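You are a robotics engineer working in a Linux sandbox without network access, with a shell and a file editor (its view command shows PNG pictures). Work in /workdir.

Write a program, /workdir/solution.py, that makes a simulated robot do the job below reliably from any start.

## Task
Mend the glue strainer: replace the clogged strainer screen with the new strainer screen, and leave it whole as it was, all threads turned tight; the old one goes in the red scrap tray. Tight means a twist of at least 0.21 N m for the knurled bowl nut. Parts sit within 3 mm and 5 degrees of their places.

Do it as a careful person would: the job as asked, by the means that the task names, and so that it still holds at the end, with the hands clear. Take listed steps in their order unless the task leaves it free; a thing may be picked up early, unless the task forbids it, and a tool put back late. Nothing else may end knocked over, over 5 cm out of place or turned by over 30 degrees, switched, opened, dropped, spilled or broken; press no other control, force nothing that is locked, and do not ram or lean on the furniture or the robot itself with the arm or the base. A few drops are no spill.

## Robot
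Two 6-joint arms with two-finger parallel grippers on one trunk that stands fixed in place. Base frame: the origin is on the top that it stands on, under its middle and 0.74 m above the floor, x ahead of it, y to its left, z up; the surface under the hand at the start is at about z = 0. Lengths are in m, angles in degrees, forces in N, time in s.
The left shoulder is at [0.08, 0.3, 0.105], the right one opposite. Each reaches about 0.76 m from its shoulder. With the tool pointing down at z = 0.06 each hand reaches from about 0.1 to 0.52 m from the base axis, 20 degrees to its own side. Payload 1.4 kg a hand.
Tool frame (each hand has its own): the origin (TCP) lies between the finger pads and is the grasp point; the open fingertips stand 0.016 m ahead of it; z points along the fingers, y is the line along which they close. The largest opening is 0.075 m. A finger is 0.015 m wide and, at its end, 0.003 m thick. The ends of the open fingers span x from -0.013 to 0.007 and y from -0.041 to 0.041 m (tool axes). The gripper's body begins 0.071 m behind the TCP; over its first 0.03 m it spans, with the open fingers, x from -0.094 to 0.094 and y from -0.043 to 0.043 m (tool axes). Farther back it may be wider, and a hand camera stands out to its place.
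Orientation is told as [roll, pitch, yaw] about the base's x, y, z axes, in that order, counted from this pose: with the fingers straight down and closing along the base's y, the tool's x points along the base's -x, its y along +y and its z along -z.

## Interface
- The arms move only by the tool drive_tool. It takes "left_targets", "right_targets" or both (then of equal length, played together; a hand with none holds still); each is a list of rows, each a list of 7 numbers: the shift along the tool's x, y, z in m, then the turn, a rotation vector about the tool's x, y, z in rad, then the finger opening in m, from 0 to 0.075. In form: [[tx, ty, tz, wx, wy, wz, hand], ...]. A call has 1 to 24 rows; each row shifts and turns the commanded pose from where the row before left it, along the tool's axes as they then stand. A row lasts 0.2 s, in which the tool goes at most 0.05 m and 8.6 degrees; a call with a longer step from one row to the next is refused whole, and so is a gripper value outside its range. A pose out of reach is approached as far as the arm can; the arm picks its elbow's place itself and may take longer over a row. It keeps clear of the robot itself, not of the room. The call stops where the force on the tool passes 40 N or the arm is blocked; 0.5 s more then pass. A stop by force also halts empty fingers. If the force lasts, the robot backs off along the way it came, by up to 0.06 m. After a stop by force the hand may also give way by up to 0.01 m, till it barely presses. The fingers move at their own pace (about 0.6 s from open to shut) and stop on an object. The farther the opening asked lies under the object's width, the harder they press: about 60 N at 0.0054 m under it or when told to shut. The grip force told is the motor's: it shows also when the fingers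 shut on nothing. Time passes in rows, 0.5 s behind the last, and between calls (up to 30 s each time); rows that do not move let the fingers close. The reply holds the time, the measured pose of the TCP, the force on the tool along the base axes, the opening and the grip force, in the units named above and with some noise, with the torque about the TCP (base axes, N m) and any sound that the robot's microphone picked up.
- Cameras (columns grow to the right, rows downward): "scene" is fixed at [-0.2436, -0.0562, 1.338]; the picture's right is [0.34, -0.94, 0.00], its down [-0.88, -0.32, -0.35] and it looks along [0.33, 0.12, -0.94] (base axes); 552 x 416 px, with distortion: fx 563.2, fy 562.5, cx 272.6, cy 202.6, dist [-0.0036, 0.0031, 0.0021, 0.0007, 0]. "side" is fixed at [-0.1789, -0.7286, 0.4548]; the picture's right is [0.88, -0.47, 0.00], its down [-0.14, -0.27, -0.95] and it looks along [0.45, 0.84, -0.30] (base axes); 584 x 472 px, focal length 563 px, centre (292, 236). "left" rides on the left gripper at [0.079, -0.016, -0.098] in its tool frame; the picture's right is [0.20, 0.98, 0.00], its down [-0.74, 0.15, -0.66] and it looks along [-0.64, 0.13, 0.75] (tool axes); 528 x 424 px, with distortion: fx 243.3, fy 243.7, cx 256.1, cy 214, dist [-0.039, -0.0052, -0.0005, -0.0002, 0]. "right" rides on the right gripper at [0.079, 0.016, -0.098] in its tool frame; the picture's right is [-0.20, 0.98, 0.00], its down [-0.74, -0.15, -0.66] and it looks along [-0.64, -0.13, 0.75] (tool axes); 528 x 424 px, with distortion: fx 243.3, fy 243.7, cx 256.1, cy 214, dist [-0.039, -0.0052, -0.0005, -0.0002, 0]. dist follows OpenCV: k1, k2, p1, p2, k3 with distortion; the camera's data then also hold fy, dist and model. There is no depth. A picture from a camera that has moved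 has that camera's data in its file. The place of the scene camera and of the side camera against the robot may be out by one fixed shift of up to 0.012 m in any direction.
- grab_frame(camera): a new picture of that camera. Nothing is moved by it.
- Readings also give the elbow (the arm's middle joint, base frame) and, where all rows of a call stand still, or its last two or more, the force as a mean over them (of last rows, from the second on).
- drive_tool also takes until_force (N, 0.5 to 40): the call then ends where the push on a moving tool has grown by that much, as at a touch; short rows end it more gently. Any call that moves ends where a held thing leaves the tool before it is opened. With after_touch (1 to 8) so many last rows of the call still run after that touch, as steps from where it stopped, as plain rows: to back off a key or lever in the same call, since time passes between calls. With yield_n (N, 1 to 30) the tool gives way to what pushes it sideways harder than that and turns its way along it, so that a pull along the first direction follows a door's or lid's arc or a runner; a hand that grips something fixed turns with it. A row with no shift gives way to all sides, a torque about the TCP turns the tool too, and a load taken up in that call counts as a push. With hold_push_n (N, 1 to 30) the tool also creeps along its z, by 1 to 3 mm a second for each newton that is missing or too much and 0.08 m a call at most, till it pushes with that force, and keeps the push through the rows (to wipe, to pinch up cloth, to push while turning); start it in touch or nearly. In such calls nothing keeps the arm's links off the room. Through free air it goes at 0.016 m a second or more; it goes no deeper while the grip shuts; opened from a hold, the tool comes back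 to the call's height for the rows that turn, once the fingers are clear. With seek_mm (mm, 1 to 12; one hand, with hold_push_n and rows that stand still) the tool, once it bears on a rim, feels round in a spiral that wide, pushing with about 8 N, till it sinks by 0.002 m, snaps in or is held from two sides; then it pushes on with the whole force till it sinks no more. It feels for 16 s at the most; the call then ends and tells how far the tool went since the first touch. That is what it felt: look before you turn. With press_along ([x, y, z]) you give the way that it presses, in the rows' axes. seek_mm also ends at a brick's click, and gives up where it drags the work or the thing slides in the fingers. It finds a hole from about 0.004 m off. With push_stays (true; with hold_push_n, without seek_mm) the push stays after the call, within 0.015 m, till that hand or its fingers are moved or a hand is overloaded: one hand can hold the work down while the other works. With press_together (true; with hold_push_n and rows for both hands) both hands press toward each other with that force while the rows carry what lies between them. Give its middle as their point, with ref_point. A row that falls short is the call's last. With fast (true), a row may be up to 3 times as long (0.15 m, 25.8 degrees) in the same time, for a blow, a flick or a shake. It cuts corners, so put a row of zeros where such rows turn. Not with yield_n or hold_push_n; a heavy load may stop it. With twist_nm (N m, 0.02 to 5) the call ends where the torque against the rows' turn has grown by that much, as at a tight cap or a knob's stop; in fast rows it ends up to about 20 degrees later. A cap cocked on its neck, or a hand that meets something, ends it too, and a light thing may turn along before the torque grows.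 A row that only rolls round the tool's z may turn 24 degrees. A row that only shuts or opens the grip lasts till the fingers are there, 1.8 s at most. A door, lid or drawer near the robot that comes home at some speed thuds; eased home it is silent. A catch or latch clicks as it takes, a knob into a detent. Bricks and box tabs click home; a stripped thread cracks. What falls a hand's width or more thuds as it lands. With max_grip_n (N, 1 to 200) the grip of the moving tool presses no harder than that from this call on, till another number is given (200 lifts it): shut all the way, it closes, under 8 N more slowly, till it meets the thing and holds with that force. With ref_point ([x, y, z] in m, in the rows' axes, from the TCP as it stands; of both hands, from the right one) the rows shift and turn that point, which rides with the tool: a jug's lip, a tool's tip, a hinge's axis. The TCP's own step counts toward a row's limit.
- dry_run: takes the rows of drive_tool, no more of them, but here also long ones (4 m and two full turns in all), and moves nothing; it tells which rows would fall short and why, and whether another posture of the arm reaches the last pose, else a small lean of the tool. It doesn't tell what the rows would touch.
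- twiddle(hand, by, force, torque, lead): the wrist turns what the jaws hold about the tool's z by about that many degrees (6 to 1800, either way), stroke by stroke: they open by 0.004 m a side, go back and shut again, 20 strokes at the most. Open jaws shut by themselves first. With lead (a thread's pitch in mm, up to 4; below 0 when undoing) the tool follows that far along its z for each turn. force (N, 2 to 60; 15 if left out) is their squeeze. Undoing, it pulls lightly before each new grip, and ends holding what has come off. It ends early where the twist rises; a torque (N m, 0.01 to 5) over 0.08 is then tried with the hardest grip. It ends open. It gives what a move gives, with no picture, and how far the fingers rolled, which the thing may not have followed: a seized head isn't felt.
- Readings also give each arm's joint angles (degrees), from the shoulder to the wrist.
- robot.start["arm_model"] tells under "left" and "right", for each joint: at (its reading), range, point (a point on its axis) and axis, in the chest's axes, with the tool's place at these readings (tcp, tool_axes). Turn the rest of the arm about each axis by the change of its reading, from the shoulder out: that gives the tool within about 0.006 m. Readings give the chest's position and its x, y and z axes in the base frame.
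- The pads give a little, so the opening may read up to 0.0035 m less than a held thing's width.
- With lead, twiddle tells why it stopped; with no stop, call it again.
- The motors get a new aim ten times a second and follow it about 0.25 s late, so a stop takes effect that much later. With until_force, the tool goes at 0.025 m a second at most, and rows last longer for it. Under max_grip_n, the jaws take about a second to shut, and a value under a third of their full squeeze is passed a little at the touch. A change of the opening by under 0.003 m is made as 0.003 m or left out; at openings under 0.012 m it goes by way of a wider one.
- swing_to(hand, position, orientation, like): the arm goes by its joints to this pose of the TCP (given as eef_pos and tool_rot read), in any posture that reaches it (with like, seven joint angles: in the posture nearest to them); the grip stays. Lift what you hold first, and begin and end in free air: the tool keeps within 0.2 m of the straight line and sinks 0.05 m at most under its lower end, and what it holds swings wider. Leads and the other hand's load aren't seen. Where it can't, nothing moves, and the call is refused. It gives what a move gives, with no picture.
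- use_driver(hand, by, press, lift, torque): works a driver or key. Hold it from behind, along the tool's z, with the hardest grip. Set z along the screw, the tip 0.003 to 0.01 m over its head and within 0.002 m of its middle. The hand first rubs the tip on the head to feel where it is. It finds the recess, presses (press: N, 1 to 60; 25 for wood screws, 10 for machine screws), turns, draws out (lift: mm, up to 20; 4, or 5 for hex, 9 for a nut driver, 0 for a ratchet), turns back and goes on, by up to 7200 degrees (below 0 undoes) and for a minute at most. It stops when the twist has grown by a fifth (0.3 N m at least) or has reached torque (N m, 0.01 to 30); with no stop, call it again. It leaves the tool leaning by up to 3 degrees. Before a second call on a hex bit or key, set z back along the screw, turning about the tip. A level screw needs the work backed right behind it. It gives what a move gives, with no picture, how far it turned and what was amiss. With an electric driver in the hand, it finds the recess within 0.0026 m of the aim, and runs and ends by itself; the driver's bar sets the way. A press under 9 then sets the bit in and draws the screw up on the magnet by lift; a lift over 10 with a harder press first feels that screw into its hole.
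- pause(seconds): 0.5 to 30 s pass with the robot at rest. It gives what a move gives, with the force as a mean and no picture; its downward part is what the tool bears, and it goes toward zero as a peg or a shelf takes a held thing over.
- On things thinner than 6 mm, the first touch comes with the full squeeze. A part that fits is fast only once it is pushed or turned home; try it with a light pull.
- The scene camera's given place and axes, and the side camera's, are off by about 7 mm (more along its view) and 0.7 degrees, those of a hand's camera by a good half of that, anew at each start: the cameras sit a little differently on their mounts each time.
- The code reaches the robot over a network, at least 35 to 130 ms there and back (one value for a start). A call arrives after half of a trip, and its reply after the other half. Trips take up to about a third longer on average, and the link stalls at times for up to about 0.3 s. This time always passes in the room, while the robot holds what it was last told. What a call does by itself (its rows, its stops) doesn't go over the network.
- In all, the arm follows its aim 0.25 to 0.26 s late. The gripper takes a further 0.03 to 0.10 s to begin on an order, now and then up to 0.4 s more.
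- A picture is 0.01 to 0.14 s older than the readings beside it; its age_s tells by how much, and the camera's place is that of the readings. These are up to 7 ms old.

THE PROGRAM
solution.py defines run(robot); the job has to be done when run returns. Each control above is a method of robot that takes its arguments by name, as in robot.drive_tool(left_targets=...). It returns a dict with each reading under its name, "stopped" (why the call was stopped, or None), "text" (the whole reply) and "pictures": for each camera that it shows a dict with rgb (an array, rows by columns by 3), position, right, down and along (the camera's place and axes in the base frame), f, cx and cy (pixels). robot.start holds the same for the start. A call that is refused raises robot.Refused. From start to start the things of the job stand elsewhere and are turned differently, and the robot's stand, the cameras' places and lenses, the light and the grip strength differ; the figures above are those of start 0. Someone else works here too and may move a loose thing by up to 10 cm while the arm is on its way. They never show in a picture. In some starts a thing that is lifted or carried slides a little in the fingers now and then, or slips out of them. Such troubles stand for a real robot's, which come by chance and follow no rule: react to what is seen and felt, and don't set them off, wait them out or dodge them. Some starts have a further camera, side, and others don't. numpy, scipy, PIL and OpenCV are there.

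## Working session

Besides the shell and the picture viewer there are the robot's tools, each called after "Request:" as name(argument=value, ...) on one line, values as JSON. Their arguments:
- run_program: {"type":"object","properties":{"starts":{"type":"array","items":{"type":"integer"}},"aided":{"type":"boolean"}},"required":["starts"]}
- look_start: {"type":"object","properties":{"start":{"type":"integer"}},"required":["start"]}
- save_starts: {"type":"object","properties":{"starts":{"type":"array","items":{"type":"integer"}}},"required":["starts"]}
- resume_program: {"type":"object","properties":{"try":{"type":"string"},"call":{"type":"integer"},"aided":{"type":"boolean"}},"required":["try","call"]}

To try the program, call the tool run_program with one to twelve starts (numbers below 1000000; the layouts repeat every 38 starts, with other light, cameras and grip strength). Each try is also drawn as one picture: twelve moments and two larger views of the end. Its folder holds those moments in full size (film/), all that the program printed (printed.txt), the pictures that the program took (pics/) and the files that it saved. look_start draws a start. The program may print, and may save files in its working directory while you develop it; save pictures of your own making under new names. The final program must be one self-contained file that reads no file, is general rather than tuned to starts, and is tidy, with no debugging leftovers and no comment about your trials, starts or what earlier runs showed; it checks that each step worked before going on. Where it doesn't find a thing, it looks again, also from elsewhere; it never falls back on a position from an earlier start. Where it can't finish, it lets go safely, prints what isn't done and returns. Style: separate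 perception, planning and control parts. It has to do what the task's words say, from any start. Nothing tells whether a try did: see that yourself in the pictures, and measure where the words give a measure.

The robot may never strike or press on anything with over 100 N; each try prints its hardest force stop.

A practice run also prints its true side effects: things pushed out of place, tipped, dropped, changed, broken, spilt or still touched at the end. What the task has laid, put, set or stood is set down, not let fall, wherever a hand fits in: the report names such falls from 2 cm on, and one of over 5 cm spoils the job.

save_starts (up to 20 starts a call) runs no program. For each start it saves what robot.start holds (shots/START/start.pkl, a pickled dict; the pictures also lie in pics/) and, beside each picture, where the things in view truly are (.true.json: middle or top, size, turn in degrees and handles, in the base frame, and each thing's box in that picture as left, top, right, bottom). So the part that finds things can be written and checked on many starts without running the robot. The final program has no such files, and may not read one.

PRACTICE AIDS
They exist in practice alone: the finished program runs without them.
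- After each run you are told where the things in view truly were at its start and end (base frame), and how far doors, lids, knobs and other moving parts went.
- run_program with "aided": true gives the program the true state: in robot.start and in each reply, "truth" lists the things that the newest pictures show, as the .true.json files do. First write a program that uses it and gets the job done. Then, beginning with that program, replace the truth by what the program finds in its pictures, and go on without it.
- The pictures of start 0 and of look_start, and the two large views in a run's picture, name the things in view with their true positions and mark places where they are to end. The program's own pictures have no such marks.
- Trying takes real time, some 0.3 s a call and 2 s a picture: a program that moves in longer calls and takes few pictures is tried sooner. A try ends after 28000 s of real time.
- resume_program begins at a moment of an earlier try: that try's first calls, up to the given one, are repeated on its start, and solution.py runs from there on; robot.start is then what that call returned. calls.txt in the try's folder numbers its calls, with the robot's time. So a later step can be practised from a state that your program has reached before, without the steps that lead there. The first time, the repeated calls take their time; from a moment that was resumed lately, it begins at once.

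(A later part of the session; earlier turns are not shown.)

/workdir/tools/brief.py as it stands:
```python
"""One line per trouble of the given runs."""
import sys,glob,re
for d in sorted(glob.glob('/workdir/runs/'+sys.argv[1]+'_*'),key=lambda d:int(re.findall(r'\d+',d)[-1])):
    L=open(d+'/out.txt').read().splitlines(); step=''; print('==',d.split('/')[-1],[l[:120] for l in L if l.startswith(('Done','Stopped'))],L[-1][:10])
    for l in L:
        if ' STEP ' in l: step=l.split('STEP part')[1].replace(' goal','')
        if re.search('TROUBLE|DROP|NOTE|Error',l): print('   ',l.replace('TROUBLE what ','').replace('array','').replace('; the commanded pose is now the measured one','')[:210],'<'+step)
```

Request:
run_program(starts=[0,1,7,9,10,20], aided=true)

```text
start 0: the program ran to its end; ended at 741 s after 420 calls; force stops 0; side effects: none; picture: runs/017_start0/film.png
truly, at the start (base frame, m): new strainer screen middle [0.151, 0.245, 0.031], turned -19.0 degrees; blue screen retainer middle [0.17, 0.15, 0.11], turned -90.0 degrees; clear strainer bowl middle [0.17, 0.15, 0.083], turned -90.0 degrees; red sealing collar middle [0.17, 0.15, 0.128], turned -90.0 degrees; knurled bowl nut middle [0.17, 0.15, 0.142], turned -90.0 degrees; clogged strainer screen middle [0.17, 0.15, 0.073], turned -90.0 degrees; red scrap tray inside top [0.2, -0.16, 0.004], turned -90.0 degrees; leaflet middle [0.486, 0.083, 0.133], turned -95.0 degrees; red scrap tray middle [0.2, -0.16, 0.015], turned -90.0 degrees; ink cartridge middle [0.77, 0.05, 0.098], turned -90.0 degrees
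truly, at the end (base frame, m): new strainer screen middle [0.171, 0.15, 0.073], turned -17.0 degrees; blue screen retainer middle [0.109, 0.207, 0.018], turned -145.0 degrees; clear strainer bowl middle [0.173, 0.151, 0.089], turned -105.0 degrees; red sealing collar middle [0.19, -0.005, 0.005], turned -73.0 degrees; knurled bowl nut middle [0.309, 0.161, 0.009], turned 60.0 degrees; clogged strainer screen middle [0.201, -0.162, 0.035], turned -119.0 degrees; red scrap tray inside top [0.2, -0.16, 0.004], turned -90.0 degrees; red scrap tray middle [0.2, -0.16, 0.015], turned -90.0 degrees
Stopped: the bowl is not where it seemed to be. Not done: bowl onto the stud; collar onto  | troubles 12

start 1: the program ran to its end; ended at 710 s after 390 calls; force stops 0; side effects: none; picture: runs/017_start1/film.png
truly, at the start (base frame, m): new strainer screen middle [0.226, 0.272, 0.031], turned -30.0 degrees; blue screen retainer middle [0.17, 0.15, 0.11], turned -90.0 degrees; clear strainer bowl middle [0.17, 0.15, 0.083], turned -90.0 degrees; red sealing collar middle [0.17, 0.15, 0.128], turned -90.0 degrees; knurled bowl nut middle [0.17, 0.15, 0.142], turned -90.0 degrees; clogged strainer screen middle [0.17, 0.15, 0.073], turned -90.0 degrees; red scrap tray inside top [0.2, -0.16, 0.004], turned -90.0 degrees; leaflet middle [0.437, 0.137, 0.133], turned -84.0 degrees; red scrap tray middle [0.2, -0.16, 0.015], turned -90.0 degrees
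truly, at the end (base frame, m): new strainer screen middle [0.17, 0.151, 0.073], turned -95.0 degrees; blue screen retainer middle [0.17, 0.15, 0.11], turned -140.0 degrees; clear strainer bowl middle [0.17, 0.15, 0.083], turned -112.0 degrees; red sealing collar middle [0.17, 0.15, 0.129], turned -88.0 degrees; knurled bowl nut middle [0.17, 0.15, 0.142], turned -12.0 degrees; clogged strainer screen middle [0.2, -0.164, 0.035], turned -88.0 degrees; red scrap tray inside top [0.2, -0.16, 0.004], turned -90.0 degrees; red scrap tray middle [0.2, -0.16, 0.015], turned -90.0 degrees
Done: the strainer has its new screen and is tight; the old screen is in the tray. | troubles 1

start 7: the program ran to its end; ended at 696 s after 382 calls; force stops 0; side effects: none; picture: runs/017_start7/film.png
truly, at the start (base frame, m): new strainer screen middle [0.234, 0.027, 0.031], turned -125.0 degrees; blue screen retainer middle [0.17, 0.15, 0.11], turned -90.0 degrees; clear strainer bowl middle [0.17, 0.15, 0.083], turned -90.0 degrees; red sealing collar middle [0.17, 0.15, 0.128], turned -90.0 degrees; knurled bowl nut middle [0.17, 0.15, 0.142], turned -90.0 degrees; clogged strainer screen middle [0.17, 0.15, 0.073], turned -90.0 degrees; red scrap tray inside top [0.2, -0.16, 0.004], turned -90.0 degrees; leaflet middle [0.434, 0.258, 0.133], turned -82.0 degrees; red scrap tray middle [0.2, -0.16, 0.015], turned -90.0 degrees
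truly, at the end (base frame, m): new strainer screen middle [0.17, 0.151, 0.073], turned -122.0 degrees; blue screen retainer middle [0.17, 0.151, 0.11], turned -100.0 degrees; clear strainer bowl middle [0.17, 0.15, 0.083], turned -92.0 degrees; red sealing collar middle [0.17, 0.15, 0.129], turned -89.0 degrees; knurled bowl nut middle [0.17, 0.15, 0.142], turned 60.0 degrees; clogged strainer screen middle [0.202, -0.164, 0.035], turned -99.0 degrees; red scrap tray inside top [0.2, -0.16, 0.004], turned -90.0 degrees; leaflet middle [0.434, 0.258, 0.133], turned -82.0 degrees; red scrap tray middle [0.2, -0.16, 0.015], turned -90.0 degrees
Done: the strainer has its new screen and is tight; the old screen is in the tray. | troubles 0

start 9: the program ran to its end; ended at 729 s after 391 calls; force stops 0; side effects: none; picture: runs/017_start9/film.png
truly, at the start (base frame, m): new strainer screen middle [0.071, 0.127, 0.031], turned -94.0 degrees; blue screen retainer middle [0.17, 0.15, 0.11], turned -90.0 degrees; clear strainer bowl middle [0.17, 0.15, 0.083], turned -90.0 degrees; red sealing collar middle [0.17, 0.15, 0.128], turned -90.0 degrees; knurled bowl nut middle [0.17, 0.15, 0.142], turned -90.0 degrees; clogged strainer screen middle [0.17, 0.15, 0.073], turned -90.0 degrees; red scrap tray inside top [0.162, -0.049, 0.004], turned -163.0 degrees; leaflet middle [0.365, 0.278, 0.133], turned -91.0 degrees; red scrap tray middle [0.162, -0.049, 0.015], turned -163.0 degrees
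truly, at the end (base frame, m): new strainer screen middle [0.17, 0.15, 0.073], turned 11.0 degrees; blue screen retainer middle [0.17, 0.15, 0.11], turned -107.0 degrees; clear strainer bowl middle [0.17, 0.15, 0.083], turned -97.0 degrees; red sealing collar middle [0.17, 0.151, 0.129], turned -88.0 degrees; knurled bowl nut middle [0.17, 0.15, 0.142], turned 42.0 degrees; clogged strainer screen middle [0.164, -0.054, 0.035], turned -121.0 degrees; red scrap tray inside top [0.162, -0.049, 0.004], turned -163.0 degrees; leaflet middle [0.358, 0.28, 0.133], turned -95.0 degrees
Done: the strainer has its new screen and is tight; the old screen is in the tray. | troubles 4

start 10: the program ran to its end; ended at 718 s after 374 calls; force stops 0; side effects: none; picture: runs/017_start10/film.png
truly, at the start (base frame, m): new strainer screen middle [0.261, 0.133, 0.031], turned 5.0 degrees; blue screen retainer middle [0.17, 0.15, 0.11], turned -90.0 degrees; clear strainer bowl middle [0.17, 0.15, 0.083], turned -90.0 degrees; red sealing collar middle [0.17, 0.15, 0.128], turned -90.0 degrees; knurled bowl nut middle [0.17, 0.15, 0.142], turned -90.0 degrees; clogged strainer screen middle [0.17, 0.15, 0.073], turned -90.0 degrees; red scrap tray inside top [0.175, -0.033, 0.004], turned 73.0 degrees; leaflet middle [0.498, 0.162, 0.133], turned -89.0 degrees; red scrap tray middle [0.175, -0.033, 0.015], turned 73.0 degrees; ink cartridge middle [0.77, 0.05, 0.098], turned -90.0 degrees
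truly, at the end (base frame, m): new strainer screen middle [0.17, 0.15, 0.073], turned 10.0 degrees; blue screen retainer middle [0.17, 0.15, 0.11], turned -108.0 degrees; clear strainer bowl middle [0.17, 0.15, 0.083], turned -89.0 degrees; red sealing collar middle [0.17, 0.15, 0.129], turned -89.0 degrees; knurled bowl nut middle [0.17, 0.15, 0.142], turned 70.0 degrees; clogged strainer screen middle [0.176, -0.037, 0.035], turned -97.0 degrees; red scrap tray inside top [0.175, -0.033, 0.004], turned 73.0 degrees
Done: the strainer has its new screen and is tight; the old screen is in the tray. | troubles 0

start 20: the program ran to its end; ended at 701 s after 363 calls; force stops 0; side effects: none; picture: runs/017_start20/film.png
truly, at the start (base frame, m): new strainer screen middle [0.099, -0.122, 0.031], turned -78.0 degrees; blue screen retainer middle [0.17, -0.05, 0.11], turned -90.0 degrees; clear strainer bowl middle [0.17, -0.05, 0.083], turned -90.0 degrees; red sealing collar middle [0.17, -0.05, 0.128], turned -90.0 degrees; knurled bowl nut middle [0.17, -0.05, 0.142], turned -90.0 degrees; clogged strainer screen middle [0.17, -0.05, 0.073], turned -90.0 degrees; red scrap tray inside top [0.2, -0.36, 0.004], turned -90.0 degrees; red scrap tray middle [0.2, -0.36, 0.015], turned -90.0 degrees; leaflet middle [0.359, -0.004, 0.133], turned -78.0 degrees; ink cartridge middle [0.77, -0.2, 0.098], turned -90.0 degrees; ink cartridge middle [0.77, -0.15, 0.098], turned -90.0 degrees
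truly, at the end (base frame, m): new strainer screen middle [0.17, -0.05, 0.073], turned -55.0 degrees; blue screen retainer middle [0.17, -0.05, 0.11], turned -90.0 degrees; clear strainer bowl middle [0.17, -0.05, 0.083], turned -86.0 degrees; red sealing collar middle [0.17, -0.05, 0.128], turned -97.0 degrees; knurled bowl nut middle [0.17, -0.05, 0.142], turned 26.0 degrees; clogged strainer screen middle [0.199, -0.359, 0.035], turned -129.0 degrees; red scrap tray inside top [0.2, -0.36, 0.004], turned -90.0 degrees; red scrap tray middle [0.2, -0.36, 0.015], turned -90.0 degrees
Done: the strainer has its new screen and is tight; the old screen is in the tray. | troubles 0
```

```bash
cd /workdir && cp -r src old/src_017 && python tools/brief.py 017; grep -n "" runs/017_start0/out.txt | grep -v "sight\|travel" | sed -n '60,200p' | cut -c1-260
```

```text
== 017_start0 ['Stopped: the bowl is not where it seemed to be. Not done: bowl onto the stud; collar onto the stud; nut onto the stud; n'] 418 730.4 
    212 386.2  23 the right arm was held up: right hand out of reach, approached as far as the arm can < new screen onto the stud
    221 405.1  25 the new screen has been moved < new screen onto the stud
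    295 519.7  34 NOTE what did not enter < bowl onto the stud
    303 527.8  34 NOTE what did not enter < bowl onto the stud
    311 535.8  35 NOTE what did not enter < bowl onto the stud
    319 543.7  36 NOTE what did not enter < bowl onto the stud
    327 551.6  37 NOTE what did not enter < bowl onto the stud
    335 559.5  37 NOTE what did not enter < bowl onto the stud
    343 567.5  38 NOTE what did not enter < bowl onto the stud
    344 568.7  38 the bowl does not go onto the stud < bowl onto the stud
    357 585.5  39 the bowl does not go down to its seat < bowl onto the stud
    369 601.0  40 the bowl does not go down to its seat < bowl onto the stud
    381 616.4  41 the bowl does not go down to its seat < bowl onto the stud
    382 618.7  44 there is no free way < bowl onto the stud
    390 627.3  44 DROP bowl tool [165.8 153.9 207.4] | [173. 151.  89.] y-105 t6 | [173. 151.  89.] y-105 t6 | [173. 151.  89.] y-105 t6 < bowl onto the stud
    396 643.2  57 the bowl is not where it seemed to be < bowl onto the stud
    400 657.8  70 the bowl is not where it seemed to be < bowl onto the stud
    404 672.9  84 the bowl is not where it seemed to be < bowl onto the stud
    411 701.3  99 the bowl is not where it seemed to be < bowl onto the stud
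    418 730.4 114 the bowl is not where it seemed to be < bowl onto the stud
== 017_start1 ['Done: the strainer has its new screen and is tight; the old screen is in the tray.'] 389 708.1 
    180 339.3  22 the tray is not where it was < clogged screen into the tray
== 017_start7 ['Done: the strainer has its new screen and is tight; the old screen is in the tray.'] 381 695.1 
== 017_start9 ['Done: the strainer has its new screen and is tight; the old screen is in the tray.'] 390 727.8 
    143 291.1  16 the place is not free < bowl aside
    189 365.0  24 the new screen has been moved < new screen onto the stud
    242 442.6  32 the bowl has been moved < bowl onto the stud
    247 447.3  34 the bowl has been moved < bowl onto the stud
== 017_start10 ['Done: the strainer has its new screen and is tight; the old screen is in the tray.'] 373 716.9 
== 017_start20 ['Done: the strainer has its new screen and is tight; the old screen is in the tray.'] 362 699.0 
133:153 300.6  15 look tool [167.1 152.3 129.1] lag [-1.2  1.3 -1.9  0.1] F [1.  0.3 0.2] M [0.02, 0.02, -0.01] op 0.0561
134:158 306.7  16 held retainer step [-0.2  0.3 -0.3  0.1 -0.5 -0. ] col 0.78 match 1.00
135:158 306.7  16 look tool [168.5 151.5 173. ] lag [-1.2  1.2 -1.3 -0.2] F [-0.3  0.2 -1.9] M [-0.05, -0.02, 0.03] op 0.0354 | load [169.9 150.1 160.5] tilt [-0.3  0.5] true [170. 150. 160.] y-90 t0
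137:160 310.4  17 held retainer step [-0.1  0.   0.1  0.1  0.1 -0. ] col 1.00 match 0.96
138:160 310.4  17 look tool [290.9  44.6 107.1] lag [-3.3  3.  -0.9  0. ] F [ 0.   1.5 -1.4] M [0.03, -0.03, 0.0] op 0.0354 | load [291.8  43.   94.4] tilt [-0.6 -0.7] true [291.  42.  94.] y-114 t1
141:162 314.9  17 down tool [296.1  41.   18.2] lag [1.8 0.5 6.8 0.1] F [-0.5  0.1  3.8] M [-0.03, -0.01, 0.05] op 0.0354 | load [296.9  39.1   5.6] tilt [-0.1  0.4] true [296.  39.   6.] y-114 t0
142:165 318.2  17 look tool [298.2  42.7  98.9] lag [-0.1  2.6 -4.5  0.1] F [-0.3  0.4 -0.4] M [-0.01, -0.05, 0.01] op 0.0564
146:165 318.2  17 STEP part clogged screen into the tray
154:166 318.2  18 grip part clogged screen side left room 0.0209 play 0.01 tilt 0.0 pitch 20.0 heading 10.0
157:169 322.8  18 look tool [165.7 150.9 204.6] lag [-1.  -1.4 -1.8 -0.4] F [ 0.  -0.4  1. ] M [-0.04, 0.0, 0.01] op 0.0564
159:171 325.6  18 look tool [165.3 153.4 103. ] lag [-0.9  0.7  0.3  0. ] F [ 0.5 -0.5  0. ] M [-0.01, 0.02, 0.0] op 0.0564
160:175 332.7  19 held clogged screen step [-0.2  0.4 -1.4 -0.4 -0.6  0. ] col 0.88 match 0.77
161:175 332.7  19 look tool [166.8 152.8 204.6] lag [-1.   1.3 -1.9 -0. ] F [-0.1  0.7 -1.6] M [-0.02, -0.01, 0.02] op 0.0342 | load [168.6 151.3 185.6] tilt [-0.5  0.1] true [169. 151. 184.] y-90 t0
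163:177 336.6  19 held clogged screen step [-0.1 -0.   2.   0.8  1.6 -0. ] col 0.88 match 0.77
164:177 336.6  19 look tool [ 196.5 -155.2  136.8] lag [-0.1  1.4 -3.3  0.2] F [ 2.1 -5.5  2.4] M [0.07, 0.05, 0.02] op 0.0342 | load [ 198.2 -158.6  115.9] tilt [ 0.8 -1.8] true [ 199. -157.  116.] y-119 t1
167:179 340.7  19 down tool [ 198.6 -159.    55.8] lag [ 0.8  3.2  2.7 -0.3] F [ 0.2 -0.9  1.7] M [0.1, 0.03, -0.03] op 0.0342 | load [ 200.5 -163.3   35. ] tilt [-0.1  0.6] true [ 201. -161.   35.] y-119 t1
168:182 343.5  19 look tool [ 197.9 -160.9  108.7] lag [-0.3  1.3 -3.1 -0. ] F [-1.4  5.3 -1.5] M [-0.06, 0.01, -0.03] op 0.0552
172:182 343.5  19 STEP part new screen onto the stud
182:183 343.5  20 grip part new screen side right room 0.0062 play 0.01 tilt 0.0 pitch 35.0 heading 0.0
184:185 353.8  21 viewpoints n 38
187:196 364.4  21 viewpoints n 42
190:198 367.7  22 viewpoints n 39
193:200 372.1  22 viewpoints n 38
196:202 374.6  22 viewpoints n 39
199:204 376.6  22 viewpoints n 39
203:209 382.6  23 look tool [157.6 237.8 104.6] lag [ 8.1 -2.3  1.4 -0.1] F [-0.9 -1.6 -0.8] M [0.01, -0.04, -0.01] op 0.055
207:211 384.1  23 look tool [149.5 239.9  89.6] lag [ 8.5 -1.3 -0.5 -0.6] F [1.4 7.7 2.9] M [-0.12, 0.04, -0.01] op 0.055
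211:212 386.2  23 TROUBLE what the right arm was held up: right hand out of reach, approached as far as the arm can
221:214 387.8  24 grip part new screen side left room 0.0066 play 0.01 tilt 0.0 pitch 5.0 heading 30.0
224:219 403.6  25 look tool [149.8 242.9 109.6] lag [ 1.4 -2.2  0.6  0.1] F [0.3 0.4 1.3] M [-0.03, 0.0, -0.03] op 0.0552
228:221 405.1  25 look tool [145.9 246.2  92.9] lag [-0.5 -1.4  0.7  0.2] F [-0.2 -0.8 -0.1] M [-0.01, 0.02, 0.01] op 0.0552
232:221 405.1  25 TROUBLE what the new screen has been moved
242:223 406.6  26 grip part new screen side right room 0.0076 play 0.01 tilt 0.0 pitch 35.0 heading 0.0
245:228 421.8  26 look tool [151.3 237.9  95.6] lag [ 0.1 -1.7 -0.4 -0.3] F [-0.7 -1.4 -0.7] M [-0.02, 0.04, 0.0] op 0.055
249:230 423.1  27 look tool [151.  245.3  90.7] lag [ 0.8 -0.2  1.3 -0.2] F [-0.8 -2.4 -1.3] M [-0.02, 0.01, 0.0] op 0.055
253:235 430.8  27 held new screen step [-0.9 -0.7 -3.6  0.3  1.1 -0. ] col 0.70 match 0.82
254:235 430.8  27 look tool [149.9 240.5 142.4] lag [ 2.  -1.2  0.1 -0.2] F [-0.5 -3.2 -1.3] M [0.01, -0.02, 0.02] op 0.034 | load [151.6 246.7 126.8] tilt [-0.2  0.3] true [152. 245. 126.] y-19 t1
256:237 433.5  28 held new screen step [ 0.1 -0.  -0.3 -0.1 -0.3  0. ] col 0.70 match 0.86
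258:237 433.5  28 look tool [167.8 142.7 198.9] lag [ 0.7 -1.9 -2.5  0. ] F [1.7 6.2 2.7] M [-0.1, 0.0, 0.04] op 0.034 | load [169.7 148.3 183.5] tilt [ 0.1 -0. ] true [170. 147. 184.] y-22 t1
259:241 439.0  28 held new screen step [ 0.3 -0.1  0.   0.   0.2 -0. ] col 0.70 match 0.74
261:241 439.0  28 look tool [167.3 142.9 105.1] lag [-0.3 -1.6 -2.1 -0.1] F [0.4 0.  0. ] M [0.03, -0.02, 0.05] op 0.0338 | load [169.4 148.2  89.4] tilt [0.1 0.7] true [169. 147.  91.] y-21 t0
262:243 440.4  28 held new screen step [ 0.   0.  -0.  -0.  -0.1  0. ] col 0.70 match 0.78
264:243 440.4  28 look tool [167.3 143.9 104.8] lag [ 0.3 -1.9 -2.8 -0.3] F [-0.3  1.4  0.5] M [-0.02, -0.01, -0.02] op 0.0338 | load [169.3 149.2  89.1] tilt [-0.1  0.1] true [169. 149.  90.] y-21 t1
265:245 442.7  28 entry tool [167.1 145.3 102.9] lag [-0.9 -1.2  0.8  0. ] F [-1.3 -2.3 -0.9] M [-0.01, 0.0, -0.06] op 0.0338 | load [169.2 150.8  87.3] tilt [-0.1 -0.4] true [169. 150.  88.] y-20 t1
266:246 444.8  28 entered tool [166.4 145.   88.3] lag [-2.1 -0.6  1.4  0.1] F [-2.1 -5.8 -0.9] M [0.09, -0.05, -0.07] op 0.0338 | load [168.4 150.3  72.7] tilt [-0.  -0.1] true [170. 150.  73.] y-20 t1
267:247 445.7  28 seated tool [168.2 145.5  88.3] lag [-0.2 -0.1  5.3 -0.1] F [-0.5  0.7  2.2] M [-0.11, 0.0, 0.02] op 0.0338 | load [170.3 150.9  72.6] tilt [-0.1 -0.3] true [170. 150.  73.] y-20 t1
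268:249 449.7  28 STEP part retainer onto the stud
275:250 449.7  30 grip part retainer side left room 0.031 play 0.01 tilt 0.0 pitch 10.0 heading -10.0
278:256 466.6  30 look tool [299.   41.1 109.1] lag [2.6 0.3 2.9 0.4] F [-1.2  0.8  0. ] M [-0.01, 0.0, 0.0] op 0.0552
283:258 468.9  30 look tool [295.8  40.6  41.9] lag [4.3 1.  3.4 0.2] F [-1.1  0.7  1.7] M [0.01, 0.04, 0.06] op 0.0552
287:263 475.7  30 held retainer step [-0.   0.3  0.3  0.2 -0.5 -0. ] col 1.00 match 0.97
288:263 475.7  30 look tool [292.8  40.  104.8] lag [ 2.5  2.  -2.7  0.3] F [-0.4 -0.2 -1. ] M [-0.01, -0.01, -0.02] op 0.0352 | load [294.   38.7  91.3] tilt [0.3 0.1] true [295.  39.  91.] y-114 t1
290:265 478.6  31 held retainer step [-0.1 -0.   0.1  0.1 -0.2 -0. ] col 0.79 match 1.00
292:265 478.6  31 look tool [168.4 149.9 173.6] lag [ 0.   0.   0.1 -0.1] F [-0.2 -0.8  0.6] M [-0.03, 0.03, 0.02] op 0.0352 | load [169.7 148.8 160. ] tilt [-0.  0.] true [170. 149. 161.] y-110 t1
293:267 480.0  31 held retainer step [ 0.2 -0.  -0.3  0.1  0.1 -0. ] col 0.80 match 1.00
295:267 480.0  31 look tool [169.4 151.1 170.6] lag [ 1.   0.5 -0.3  0.1] F [ 0.1 -0.6 -0.2] M [-0.02, 0.04, -0.01] op 0.0352 | load [170.5 150.2 157.2] tilt [ 0.4 -0.2] true [171. 151. 158.] y-110 t1
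296:269 482.2  31 entry tool [168.2 150.6 166.4] lag [ 1.   0.4 -0.3  0.2] F [ 0.3 -0.1 -0.1] M [-0.01, 0.01, 0.01] op 0.0352 | load [169.4 149.6 153.1] tilt [-0.   0.2] true [170. 150. 153.] y-110 t0
297:270 484.0  31 entered tool [168.4 149.5 154.5] lag [ 1.  -0.7  0.4  0.3] F [1.1 0.3 0.8] M [0.01, 0.03, 0.01] op 0.0352 | load [169.6 148.6 141.1] tilt [-0.1 -0. ] true [170. 149. 142.] y-110 t1
298:271 486.3  31 seated tool [168.  149.5 122.3] lag [ 0.7 -0.7  4.3  0.2] F [ 1.6 -0.6  5.1] M [-0.01, 0.09, 0.0] op 0.0352 | load [169.4 148.5 109. ] tilt [-0.3  0.2] true [170. 150. 110.] y-110 t0
299:273 489.5  31 STEP part bowl onto the stud
306:274 489.5  32 grip part bowl side left room 0.0358 play 0.01 tilt 0.0 pitch 25.0 heading 30.0
308:277 495.3  32 look tool [262.6 291.6 123. ] lag [ 0.4  0.2 -0.5 -0.3] F [ 0.8 -1.1  1.6] M [0.0, 0.03, -0.03] op 0.075
311:279 496.7  32 look tool [265.4 294.8 109.8] lag [1.2 0.1 0.8 0. ] F [0.2 0.6 0.7] M [-0.01, 0.02, -0.01] op 0.075
314:284 504.5  32 held bowl step [ 2.9 -0.9 -1.1  1.1  2.  -0. ] col 0.44 match 0.40
315:284 504.5  32 look tool [261.4 292.  152.4] lag [ 0.1 -0.  -3.4  0.2] F [-0.3  0.  -1.7] M [-0.01, -0.02, 0.0] op 0.0539 | load [264.7 294.  127.3] tilt [ 0.6 -0.1] true [264. 291. 102.] y-34 t2
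317:286 508.6  33 held bowl step [-0.9 -0.4 -1.3  0.8 -1.7  0. ] col 0.44 match 0.30
319:286 508.6  33 look tool [168.4 152.8 221.3] lag [ 1.4 -0.1 -0.1  0. ] F [ 0.3  0.7 -1. ] M [-0.03, -0.03, -0.04] op 0.0539 | load [171.4 149.8 196.2] tilt [-0.2  0.5] true [169. 151. 171.] y-106 t3
320:290 513.8  33 held bowl step [ 0.8 -0.9 -0.3  1.  -0.7 -0. ] col 0.36 match 0.40
322:290 513.8  33 look tool [166.1 151.6 146.9] lag [ 1.9 -0.3 -0.1  0.4] F [ 0.7 -0.4  0.8] M [0.0, 0.07, -0.01] op 0.0539 | load [169.2 148.9 121.8] tilt [-0.2 -0. ] true [167. 150.  96.] y-106 t3
323:292 515.4  34 held bowl step [ 0.9 -1.  -0.9  1.2 -0.2 -0. ] col 0.36 match 0.42
325:292 515.4  34 look tool [166.5 152.3 140.9] lag [ 2.3 -0.2  0.9  0.5] F [-0.3 -1.3  0.2] M [0.08, -0.01, 0.01] op 0.0539 | load [169.7 149.3 115.9] tilt [-0.5  0.3] true [168. 150.  90.] y-106 t3
326:294 517.8  34 entry tool [166.9 151.9 139.9] lag [ 2.9 -0.8  8.5  0.1] F [-0.2  0.3  8.7] M [0.01, 0.08, -0.04] op 0.0539 | load [170.  148.9 114.8] tilt [-0.3  0.5] true [168. 150.  89.] y-106 t3
327:295 519.7  34 entered tool [167.  151.8 137.5] lag [ 3.3 -1.4 23.  -0. ] F [-3.2  3.6 18.7] M [-0.03, 0.09, -0.01] op 0.0539 | load [170.4 148.3 112.6] tilt [-1.1  1.6] true [168. 149.  89.] y-106 t4
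328:295 519.7  34 NOTE what did not enter
329:298 521.9  34 held bowl step [ 2.1 -1.1 -1.7  1.1  0.4 -0. ] col 0.47 match 0.43
331:298 521.9  34 look tool [167.7 151.  140.2] lag [ 2.8 -2.6  4.2  0.4] F [0.8 1.6 0.9] M [-0.13, 0.01, 0.0] op 0.0539 | load [170.5 148.  115.1] tilt [0.1 0.5] true [168. 149.  89.] y-105 t4
332:300 523.3  34 held bowl step [ 2.2 -1.2 -1.4  1.3  0.7 -0. ] col 0.54 match 0.48
334:300 523.3  34 look tool [167.2 150.9 140.3] lag [ 5.1 -5.3  4.3  0.6] F [ 0.6 -1.8  3.9] M [-0.11, 0.05, 0.03] op 0.0539 | load [170.2 147.9 115.3] tilt [-0.1  0.5] true [168. 149.  89.] y-106 t4
335:302 525.9  34 entry tool [166.3 152.2 140.3] lag [ 7.4 -9.7 12.7  0.4] F [ 0.3 -0.3  7.7] M [-0.09, 0.12, 0.0] op 0.0539 | load [169.6 148.9 115.3] tilt [-0.8  1.1] true [167. 150.  89.] y-106 t3
336:303 527.8  34 entered tool [166.8 151.7 137.5] lag [  9.  -11.9  27.1   0.3] F [-1.2  3.6 18.3] M [-0.16, 0.16, -0.13] op 0.0539 | load [170.4 148.  112.6] tilt [-1.6  2. ] true [168. 149.  89.] y-106 t4
337:303 527.8  34 NOTE what did not enter
338:306 530.0  35 held bowl step [ 0.3 -0.4 -0.9  0.7 -0.3 -0. ] col 0.34 match 0.32
340:306 530.0  35 look tool [167.4 150.8 140. ] lag [  7.9 -11.    8.7   0.4] F [-0.5  1.6  2.5] M [-0.16, 0.01, 0.0] op 0.0539 | load [170.4 147.9 114.9] tilt [-0.2  0.3] true [168. 149.  89.] y-106 t4
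341:308 531.4  35 held bowl step [ 1.  -1.  -1.4  1.2 -0.2 -0. ] col 0.42 match 0.39
343:308 531.4  35 look tool [167.5 150.8 139.9] lag [  7.5 -11.    8.7   0.4] F [0.6 0.8 1.6] M [-0.13, 0.0, 0.04] op 0.0539 | load [170.5 147.9 114.9] tilt [-0.1  0.3] true [168. 149.  89.] y-106 t4
344:310 533.8  35 entry tool [168.1 151.1 139.7] lag [  7.  -11.5  15.    0.6] F [-0.5 -0.2  9.2] M [-0.15, 0.01, 0.07] op 0.0539 | load [171.  148.2 114.6] tilt [0.1 0.2] true [168. 150.  89.] y-106 t4
345:311 535.8  35 entered tool [168.1 151.3 136.8] lag [  7.  -11.2  28.7   0.2] F [-3.4  3.4 21.3] M [-0.03, 0.09, 0.03] op 0.0539 | load [171.4 147.7 111.8] tilt [-1.   1.8] true [168. 150.  89.] y-106 t5
346:311 535.8  35 NOTE what did not enter
347:314 537.9  35 held bowl step [ 1.4 -0.8 -1.3  0.9  0.2 -0. ] col 0.41 match 0.38
349:314 537.9  35 look tool [167.8 150.7 139.5] lag [  8.  -13.2   9.6   0.4] F [-0.1 -0.3  3.5] M [-0.18, 0.04, 0.01] op 0.0539 | load [170.7 147.6 114.4] tilt [-0.   0.6] true [167. 150.  89.] y-106 t5
350:316 539.3  36 held bowl step [ 1.  -0.8 -1.9  0.9 -0.3 -0. ] col 0.47 match 0.37
352:316 539.3  36 look tool [167.4 151.6 139.4] lag [  8.1 -15.6   9.1   0.1] F [-2.1 -2.1  4.5] M [0.03, -0.04, 0.04] op 0.0539 | load [170.3 148.7 114.3] tilt [0. 0.] true [167. 151.  89.] y-106 t5
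353:318 541.7  36 entry tool [167.5 152.7 139.5] lag [  6.8 -18.3  15.6  -0.9] F [-2.5 -2.1  9.4] M [0.14, -0.11, -0.04] op 0.0539 | load [170.4 149.7 114.5] tilt [-0.2  0.4] true [167. 151.  89.] y-106 t5
354:319 543.7  36 entered tool [167.7 151.7 136.4] lag [  6.5 -20.5  28.9  -1.4] F [-5.1  1.4 21.6] M [0.06, -0.05, -0.02] op 0.0537 | load [170.8 148.  111.4] tilt [-0.5  1.8] true [167. 151.  89.] y-106 t5
355:319 543.7  36 NOTE what did not enter
356:322 545.9  36 held bowl step [ 2.  -0.2 -3.1  0.4 -0.1 -0. ] col 0.47 match 0.45
358:322 545.9  36 look tool [167.7 150.9 138.5] lag [  7.1 -19.4  10.   -0.3] F [-0.6  0.   2.5] M [-0.2, 0.08, -0.02] op 0.0537 | load [170.3 147.8 113.4] tilt [0.6 0.7] true [167. 151.  89.] y-105 t6
359:324 547.2  36 held bowl step [ 1.1  0.3 -2.4 -0.1 -0.6  0. ] col 0.60 match 0.39
361:324 547.2  37 look tool [167.2 151.2 138.8] lag [  9.  -19.5   8.8   0.1] F [ 0.9 -1.   2.4] M [-0.14, -0.01, -0.04] op 0.0537 | load [170.1 148.7 113.6] tilt [-0.1 -0.8] true [167. 152.  89.] y-105 t6
362:326 549.6  37 entry tool [166.9 151.7 138.9] lag [ 12.2 -18.2  14.1   0.2] F [ 0.9 -2.6  8.5] M [0.14, -0.01, 0.02] op 0.0537 | load [170.1 148.9 113.8] tilt [-0.7 -0.1] true [167. 153.  89.] y-105 t6
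363:327 551.6  37 entered tool [167.1 151.  136. ] lag [ 14.1 -18.2  27.1  -0.1] F [-3.   1.1 16.9] M [0.19, -0.15, 0.01] op 0.0537 | load [170.8 147.5 111.1] tilt [-1.8  1.6] true [167. 152.  89.] y-105 t6
364:327 551.6  37 NOTE what did not enter
365:330 553.8  37 held bowl step [ 2.8  0.2 -2.5  0.2  1.  -0. ] col 0.61 match 0.42
367:330 553.8  37 look tool [167.5 151.8 138.6] lag [ 12.7 -18.5   8.5   0.1] F [ 0.9 -2.2  0.3] M [-0.08, -0.18, 0.02] op 0.0537 | load [170.4 149.  113.5] tilt [-0.  -0.1] true [167. 153.  89.] y-105 t6
368:332 555.2  37 held bowl step [ 2.7  0.2 -2.6  0.2  0.7 -0. ] col 0.56 match 0.43
370:332 555.2  37 look tool [167.4 151.8 138.9] lag [ 15.3 -21.5   7.2   0.1] F [ 3.5 -4.4 -1. ] M [0.02, -0.04, 0.01] op 0.0537 | load [170.2 149.  113.8] tilt [ 0.1 -0. ] true [167. 153.  90.] y-105 t6
371:334 557.5  37 entry tool [166.  152.  138.8] lag [ 19.9 -28.1  12.4   0.3] F [ 3.9 -4.9  1.3] M [-0.02, 0.04, 0.0] op 0.0537 | load [169.3 148.8 113.8] tilt [-0.8  0.9] true [167. 152.  90.] y-105 t4
372:335 559.5  37 entered tool [166.9 151.3 135.7] lag [ 23.1 -32.1  25.    0.2] F [ 1.7 -2.6 13. ] M [0.21, -0.02, -0.07] op 0.0537 | load [170.6 147.6 110.8] tilt [-1.6  2. ] true [168. 152.  89.] y-105 t5
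373:335 559.5  37 NOTE what did not enter
374:338 561.8  38 held bowl step [ 2.8  0.4 -2.9 -0.1  0.9  0. ] col 0.60 match 0.44
376:338 561.8  38 look tool [167.2 151.6 138.7] lag [ 19.9 -28.3   6.3   0.4] F [ 1.9 -4.3 -2.3] M [-0.03, -0.1, 0.0] op 0.0537 | load [170.  148.8 113.6] tilt [ 0.2 -0.2] true [167. 153.  89.] y-105 t6
377:340 563.2  38 held bowl step [ 2.1  0.5 -2.5 -0.3  0.2  0. ] col 0.64 match 0.45
379:340 563.2  38 look tool [167.6 151.5 138.8] lag [ 18.2 -26.5   5.3   0.5] F [ 0.8 -2.4 -5.1] M [-0.09, -0.11, 0.01] op 0.0537 | load [170.1 148.9 113.6] tilt [ 0.8 -0.6] true [167. 153.  90.] y-105 t6
380:342 565.5  38 entry tool [167.6 150.4 138.7] lag [ 14.3 -23.7  10.1   0.4] F [ 1.4 -3.2  3.5] M [0.09, 0.01, -0.03] op 0.0537 | load [170.5 147.6 113.6] tilt [-0.1 -0. ] true [167. 153.  89.] y-105 t5
381:343 567.5  38 entered tool [169.1 149.9 136.2] lag [ 13.9 -23.6  23.3  -0. ] F [-3.1 -2.2 13.9] M [0.29, -0.2, -0.01] op 0.0537 | load [172.5 146.5 111.2] tilt [-1.   1.3] true [168. 153.  89.] y-105 t6
382:343 567.5  38 NOTE what did not enter
383:344 568.7  38 TROUBLE what the bowl does not go onto the stud
385:347 572.3  38 held bowl step [13.1  0.4 18.2  0.5  7.5  0. ] col 0.76 match 0.56
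387:347 572.3  38 look tool [167.  156.3 220.4] lag [ 1.2  2.  -0.3  0.2] F [-0.2  0.3 -1. ] M [0.0, 0.01, 0.01] op 0.0537 | load [171.2 153.3 172.9] tilt [ 5.9 -5.1] true [169. 156. 172.] y-104 t1
388:351 578.0  39 held bowl step [-0.4 -0.4  1.3  0.5 -3.4 -0. ] col 0.81 match 0.65
390:351 578.0  39 look tool [160.1 156.9 167.2] lag [ 0.7  1.6 -1.5  0.1] F [-0.2 -0.7 -0.4] M [0.04, 0.05, 0.02] op 0.0537 | load [168.6 150.5 120. ] tilt [-2.8  2.7] true [167. 152. 118.] y-104 t8
391:353 579.6  39 held bowl step [ 0.2  0.3 -0.5 -0.2  0.6  0. ] col 0.80 match 0.77
393:353 579.6  39 look tool [162.7 155.2 160.4] lag [ 1.1  2.2 -2.8  0.4] F [-1.1  0.  -2.7] M [0.02, -0.02, 0.02] op 0.0537 | load [169.5 150.8 113. ] tilt [-0.3 -0.1] true [169. 152. 112.] y-104 t5
394:355 582.0  39 entry tool [163.4 154.1 159.8] lag [ 1.3  3.4 -0.8  0.5] F [ 0.5  0.4 -0.6] M [-0.01, -0.01, 0.02] op 0.0537 | load [169.9 149.5 112.3] tilt [0.  0.1] true [170. 150. 111.] y-104 t4
395:356 583.8  39 entered tool [165.4 152.2 146.2] lag [ 3.6  1.3 -0.2  0.5] F [0.  0.1 0.7] M [0.03, 0.02, 0.02] op 0.0537 | load [172.1 147.4  98.8] tilt [-0.2  0.2] true [172. 148.  98.] y-104 t5
396:357 585.5  39 seated tool [165.5 151.7 136.6] lag [ 3.9  0.8 10.3  0.4] F [-1.7  2.2 10. ] M [0.04, 0.23, -0.05] op 0.0537 | load [172.9 146.1  89.4] tilt [-1.   1.3] true [173. 147.  89.] y-104 t6
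397:357 585.5  39 TROUBLE what the bowl does not go down to its seat
399:360 589.5  39 held bowl step [ 1.2  0.   1.8 -0.1 -0.2  0. ] col 0.75 match 0.69
401:360 589.5  39 look tool [165.5 156.3 244.3] lag [ 0.2  1.7 -0.6  0.1] F [ 1.3  0.2 -0.7] M [0.0, 0.05, 0.0] op 0.0537 | load [170.5 151.3 194.5] tilt [ 0.5 -0.4] true [170. 152. 194.] y-114 t4
402:363 593.7  40 held bowl step [ 0.4  0.4 -0.2 -0.3  0.3  0. ] col 0.77 match 0.68
404:363 593.7  40 look tool [164.1 155.1 166.6] lag [-0.   1.8 -2.7  0.1] F [ 0.5 -0.4  0.4] M [-0.01, 0.02, 0.01] op 0.0537 | load [169.5 150.2 116.9] tilt [-0.1 -0.4] true [169. 151. 115.] y-114 t4
405:365 595.1  40 held bowl step [-0.1 -0.   0.1 -0.  -0.   0. ] col 0.78 match 0.70
407:365 595.1  40 look tool [164.4 155.4 166.2] lag [ 0.1  2.2 -1.1  0.4] F [ 0.1 -1.2  0.6] M [0.03, 0.0, 0.02] op 0.0537 | load [169.8 150.1 116.5] tilt [-0.  -0.1] true [169. 151. 115.] y-114 t4
408:367 597.4  40 entry tool [164.7 153.9 161.8] lag [1.1 1.6 1.2 0.2] F [1.5 0.5 2.3] M [0.09, 0.06, 0.0] op 0.0536 | load [170.3 148.1 112.2] tilt [-0.3  0.5] true [171. 148. 107.] y-114 t8
409:368 599.2  40 entered tool [167.2 152.3 148.2] lag [ 4.  -1.3  1.8  0.1] F [ 0.4 -0.7 -0.3] M [0.0, 0.0, 0.01] op 0.0536 | load [173.  146.1  98.7] tilt [-0.5  0.8] true [172. 148.  94.] y-114 t6
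410:369 601.0  40 seated tool [167.5 150.9 141.2] lag [ 4.4 -2.7 14.8  0. ] F [-1.6  2.1 10.5] M [0.11, -0.09, 0.0] op 0.0536 | load [174.2 143.7  91.9] tilt [-1.7  2.1] true [173. 147.  89.] y-114 t5
411:369 601.0  40 TROUBLE what the bowl does not go down to its seat
413:372 605.2  40 held bowl step [ 4.3  0.   0.8 -0.2  2.7  0. ] col 0.77 match 0.69
415:372 605.2  40 look tool [164.7 156.  244. ] lag [ 0.4  0.9 -2.2  0. ] F [ 0.9 -0.2 -0.2] M [-0.01, 0.02, -0.02] op 0.0536 | load [168.5 152.  191.4] tilt [ 2.  -2.6] true [168. 153. 191.] y-114 t2
416:375 609.3  41 held bowl step [-0.6  0.   0.5  0.  -2.8 -0. ] col 0.77 match 0.68
418:375 609.3  41 look tool [164.2 156.5 171.9] lag [ 0.7  1.3 -1.5  0.2] F [-0.5 -0.2  0.4] M [0.03, 0.03, 0.02] op 0.0536 | load [169.4 151.2 119.5] tilt [-1.9  2.2] true [169. 152. 118.] y-114 t5
```

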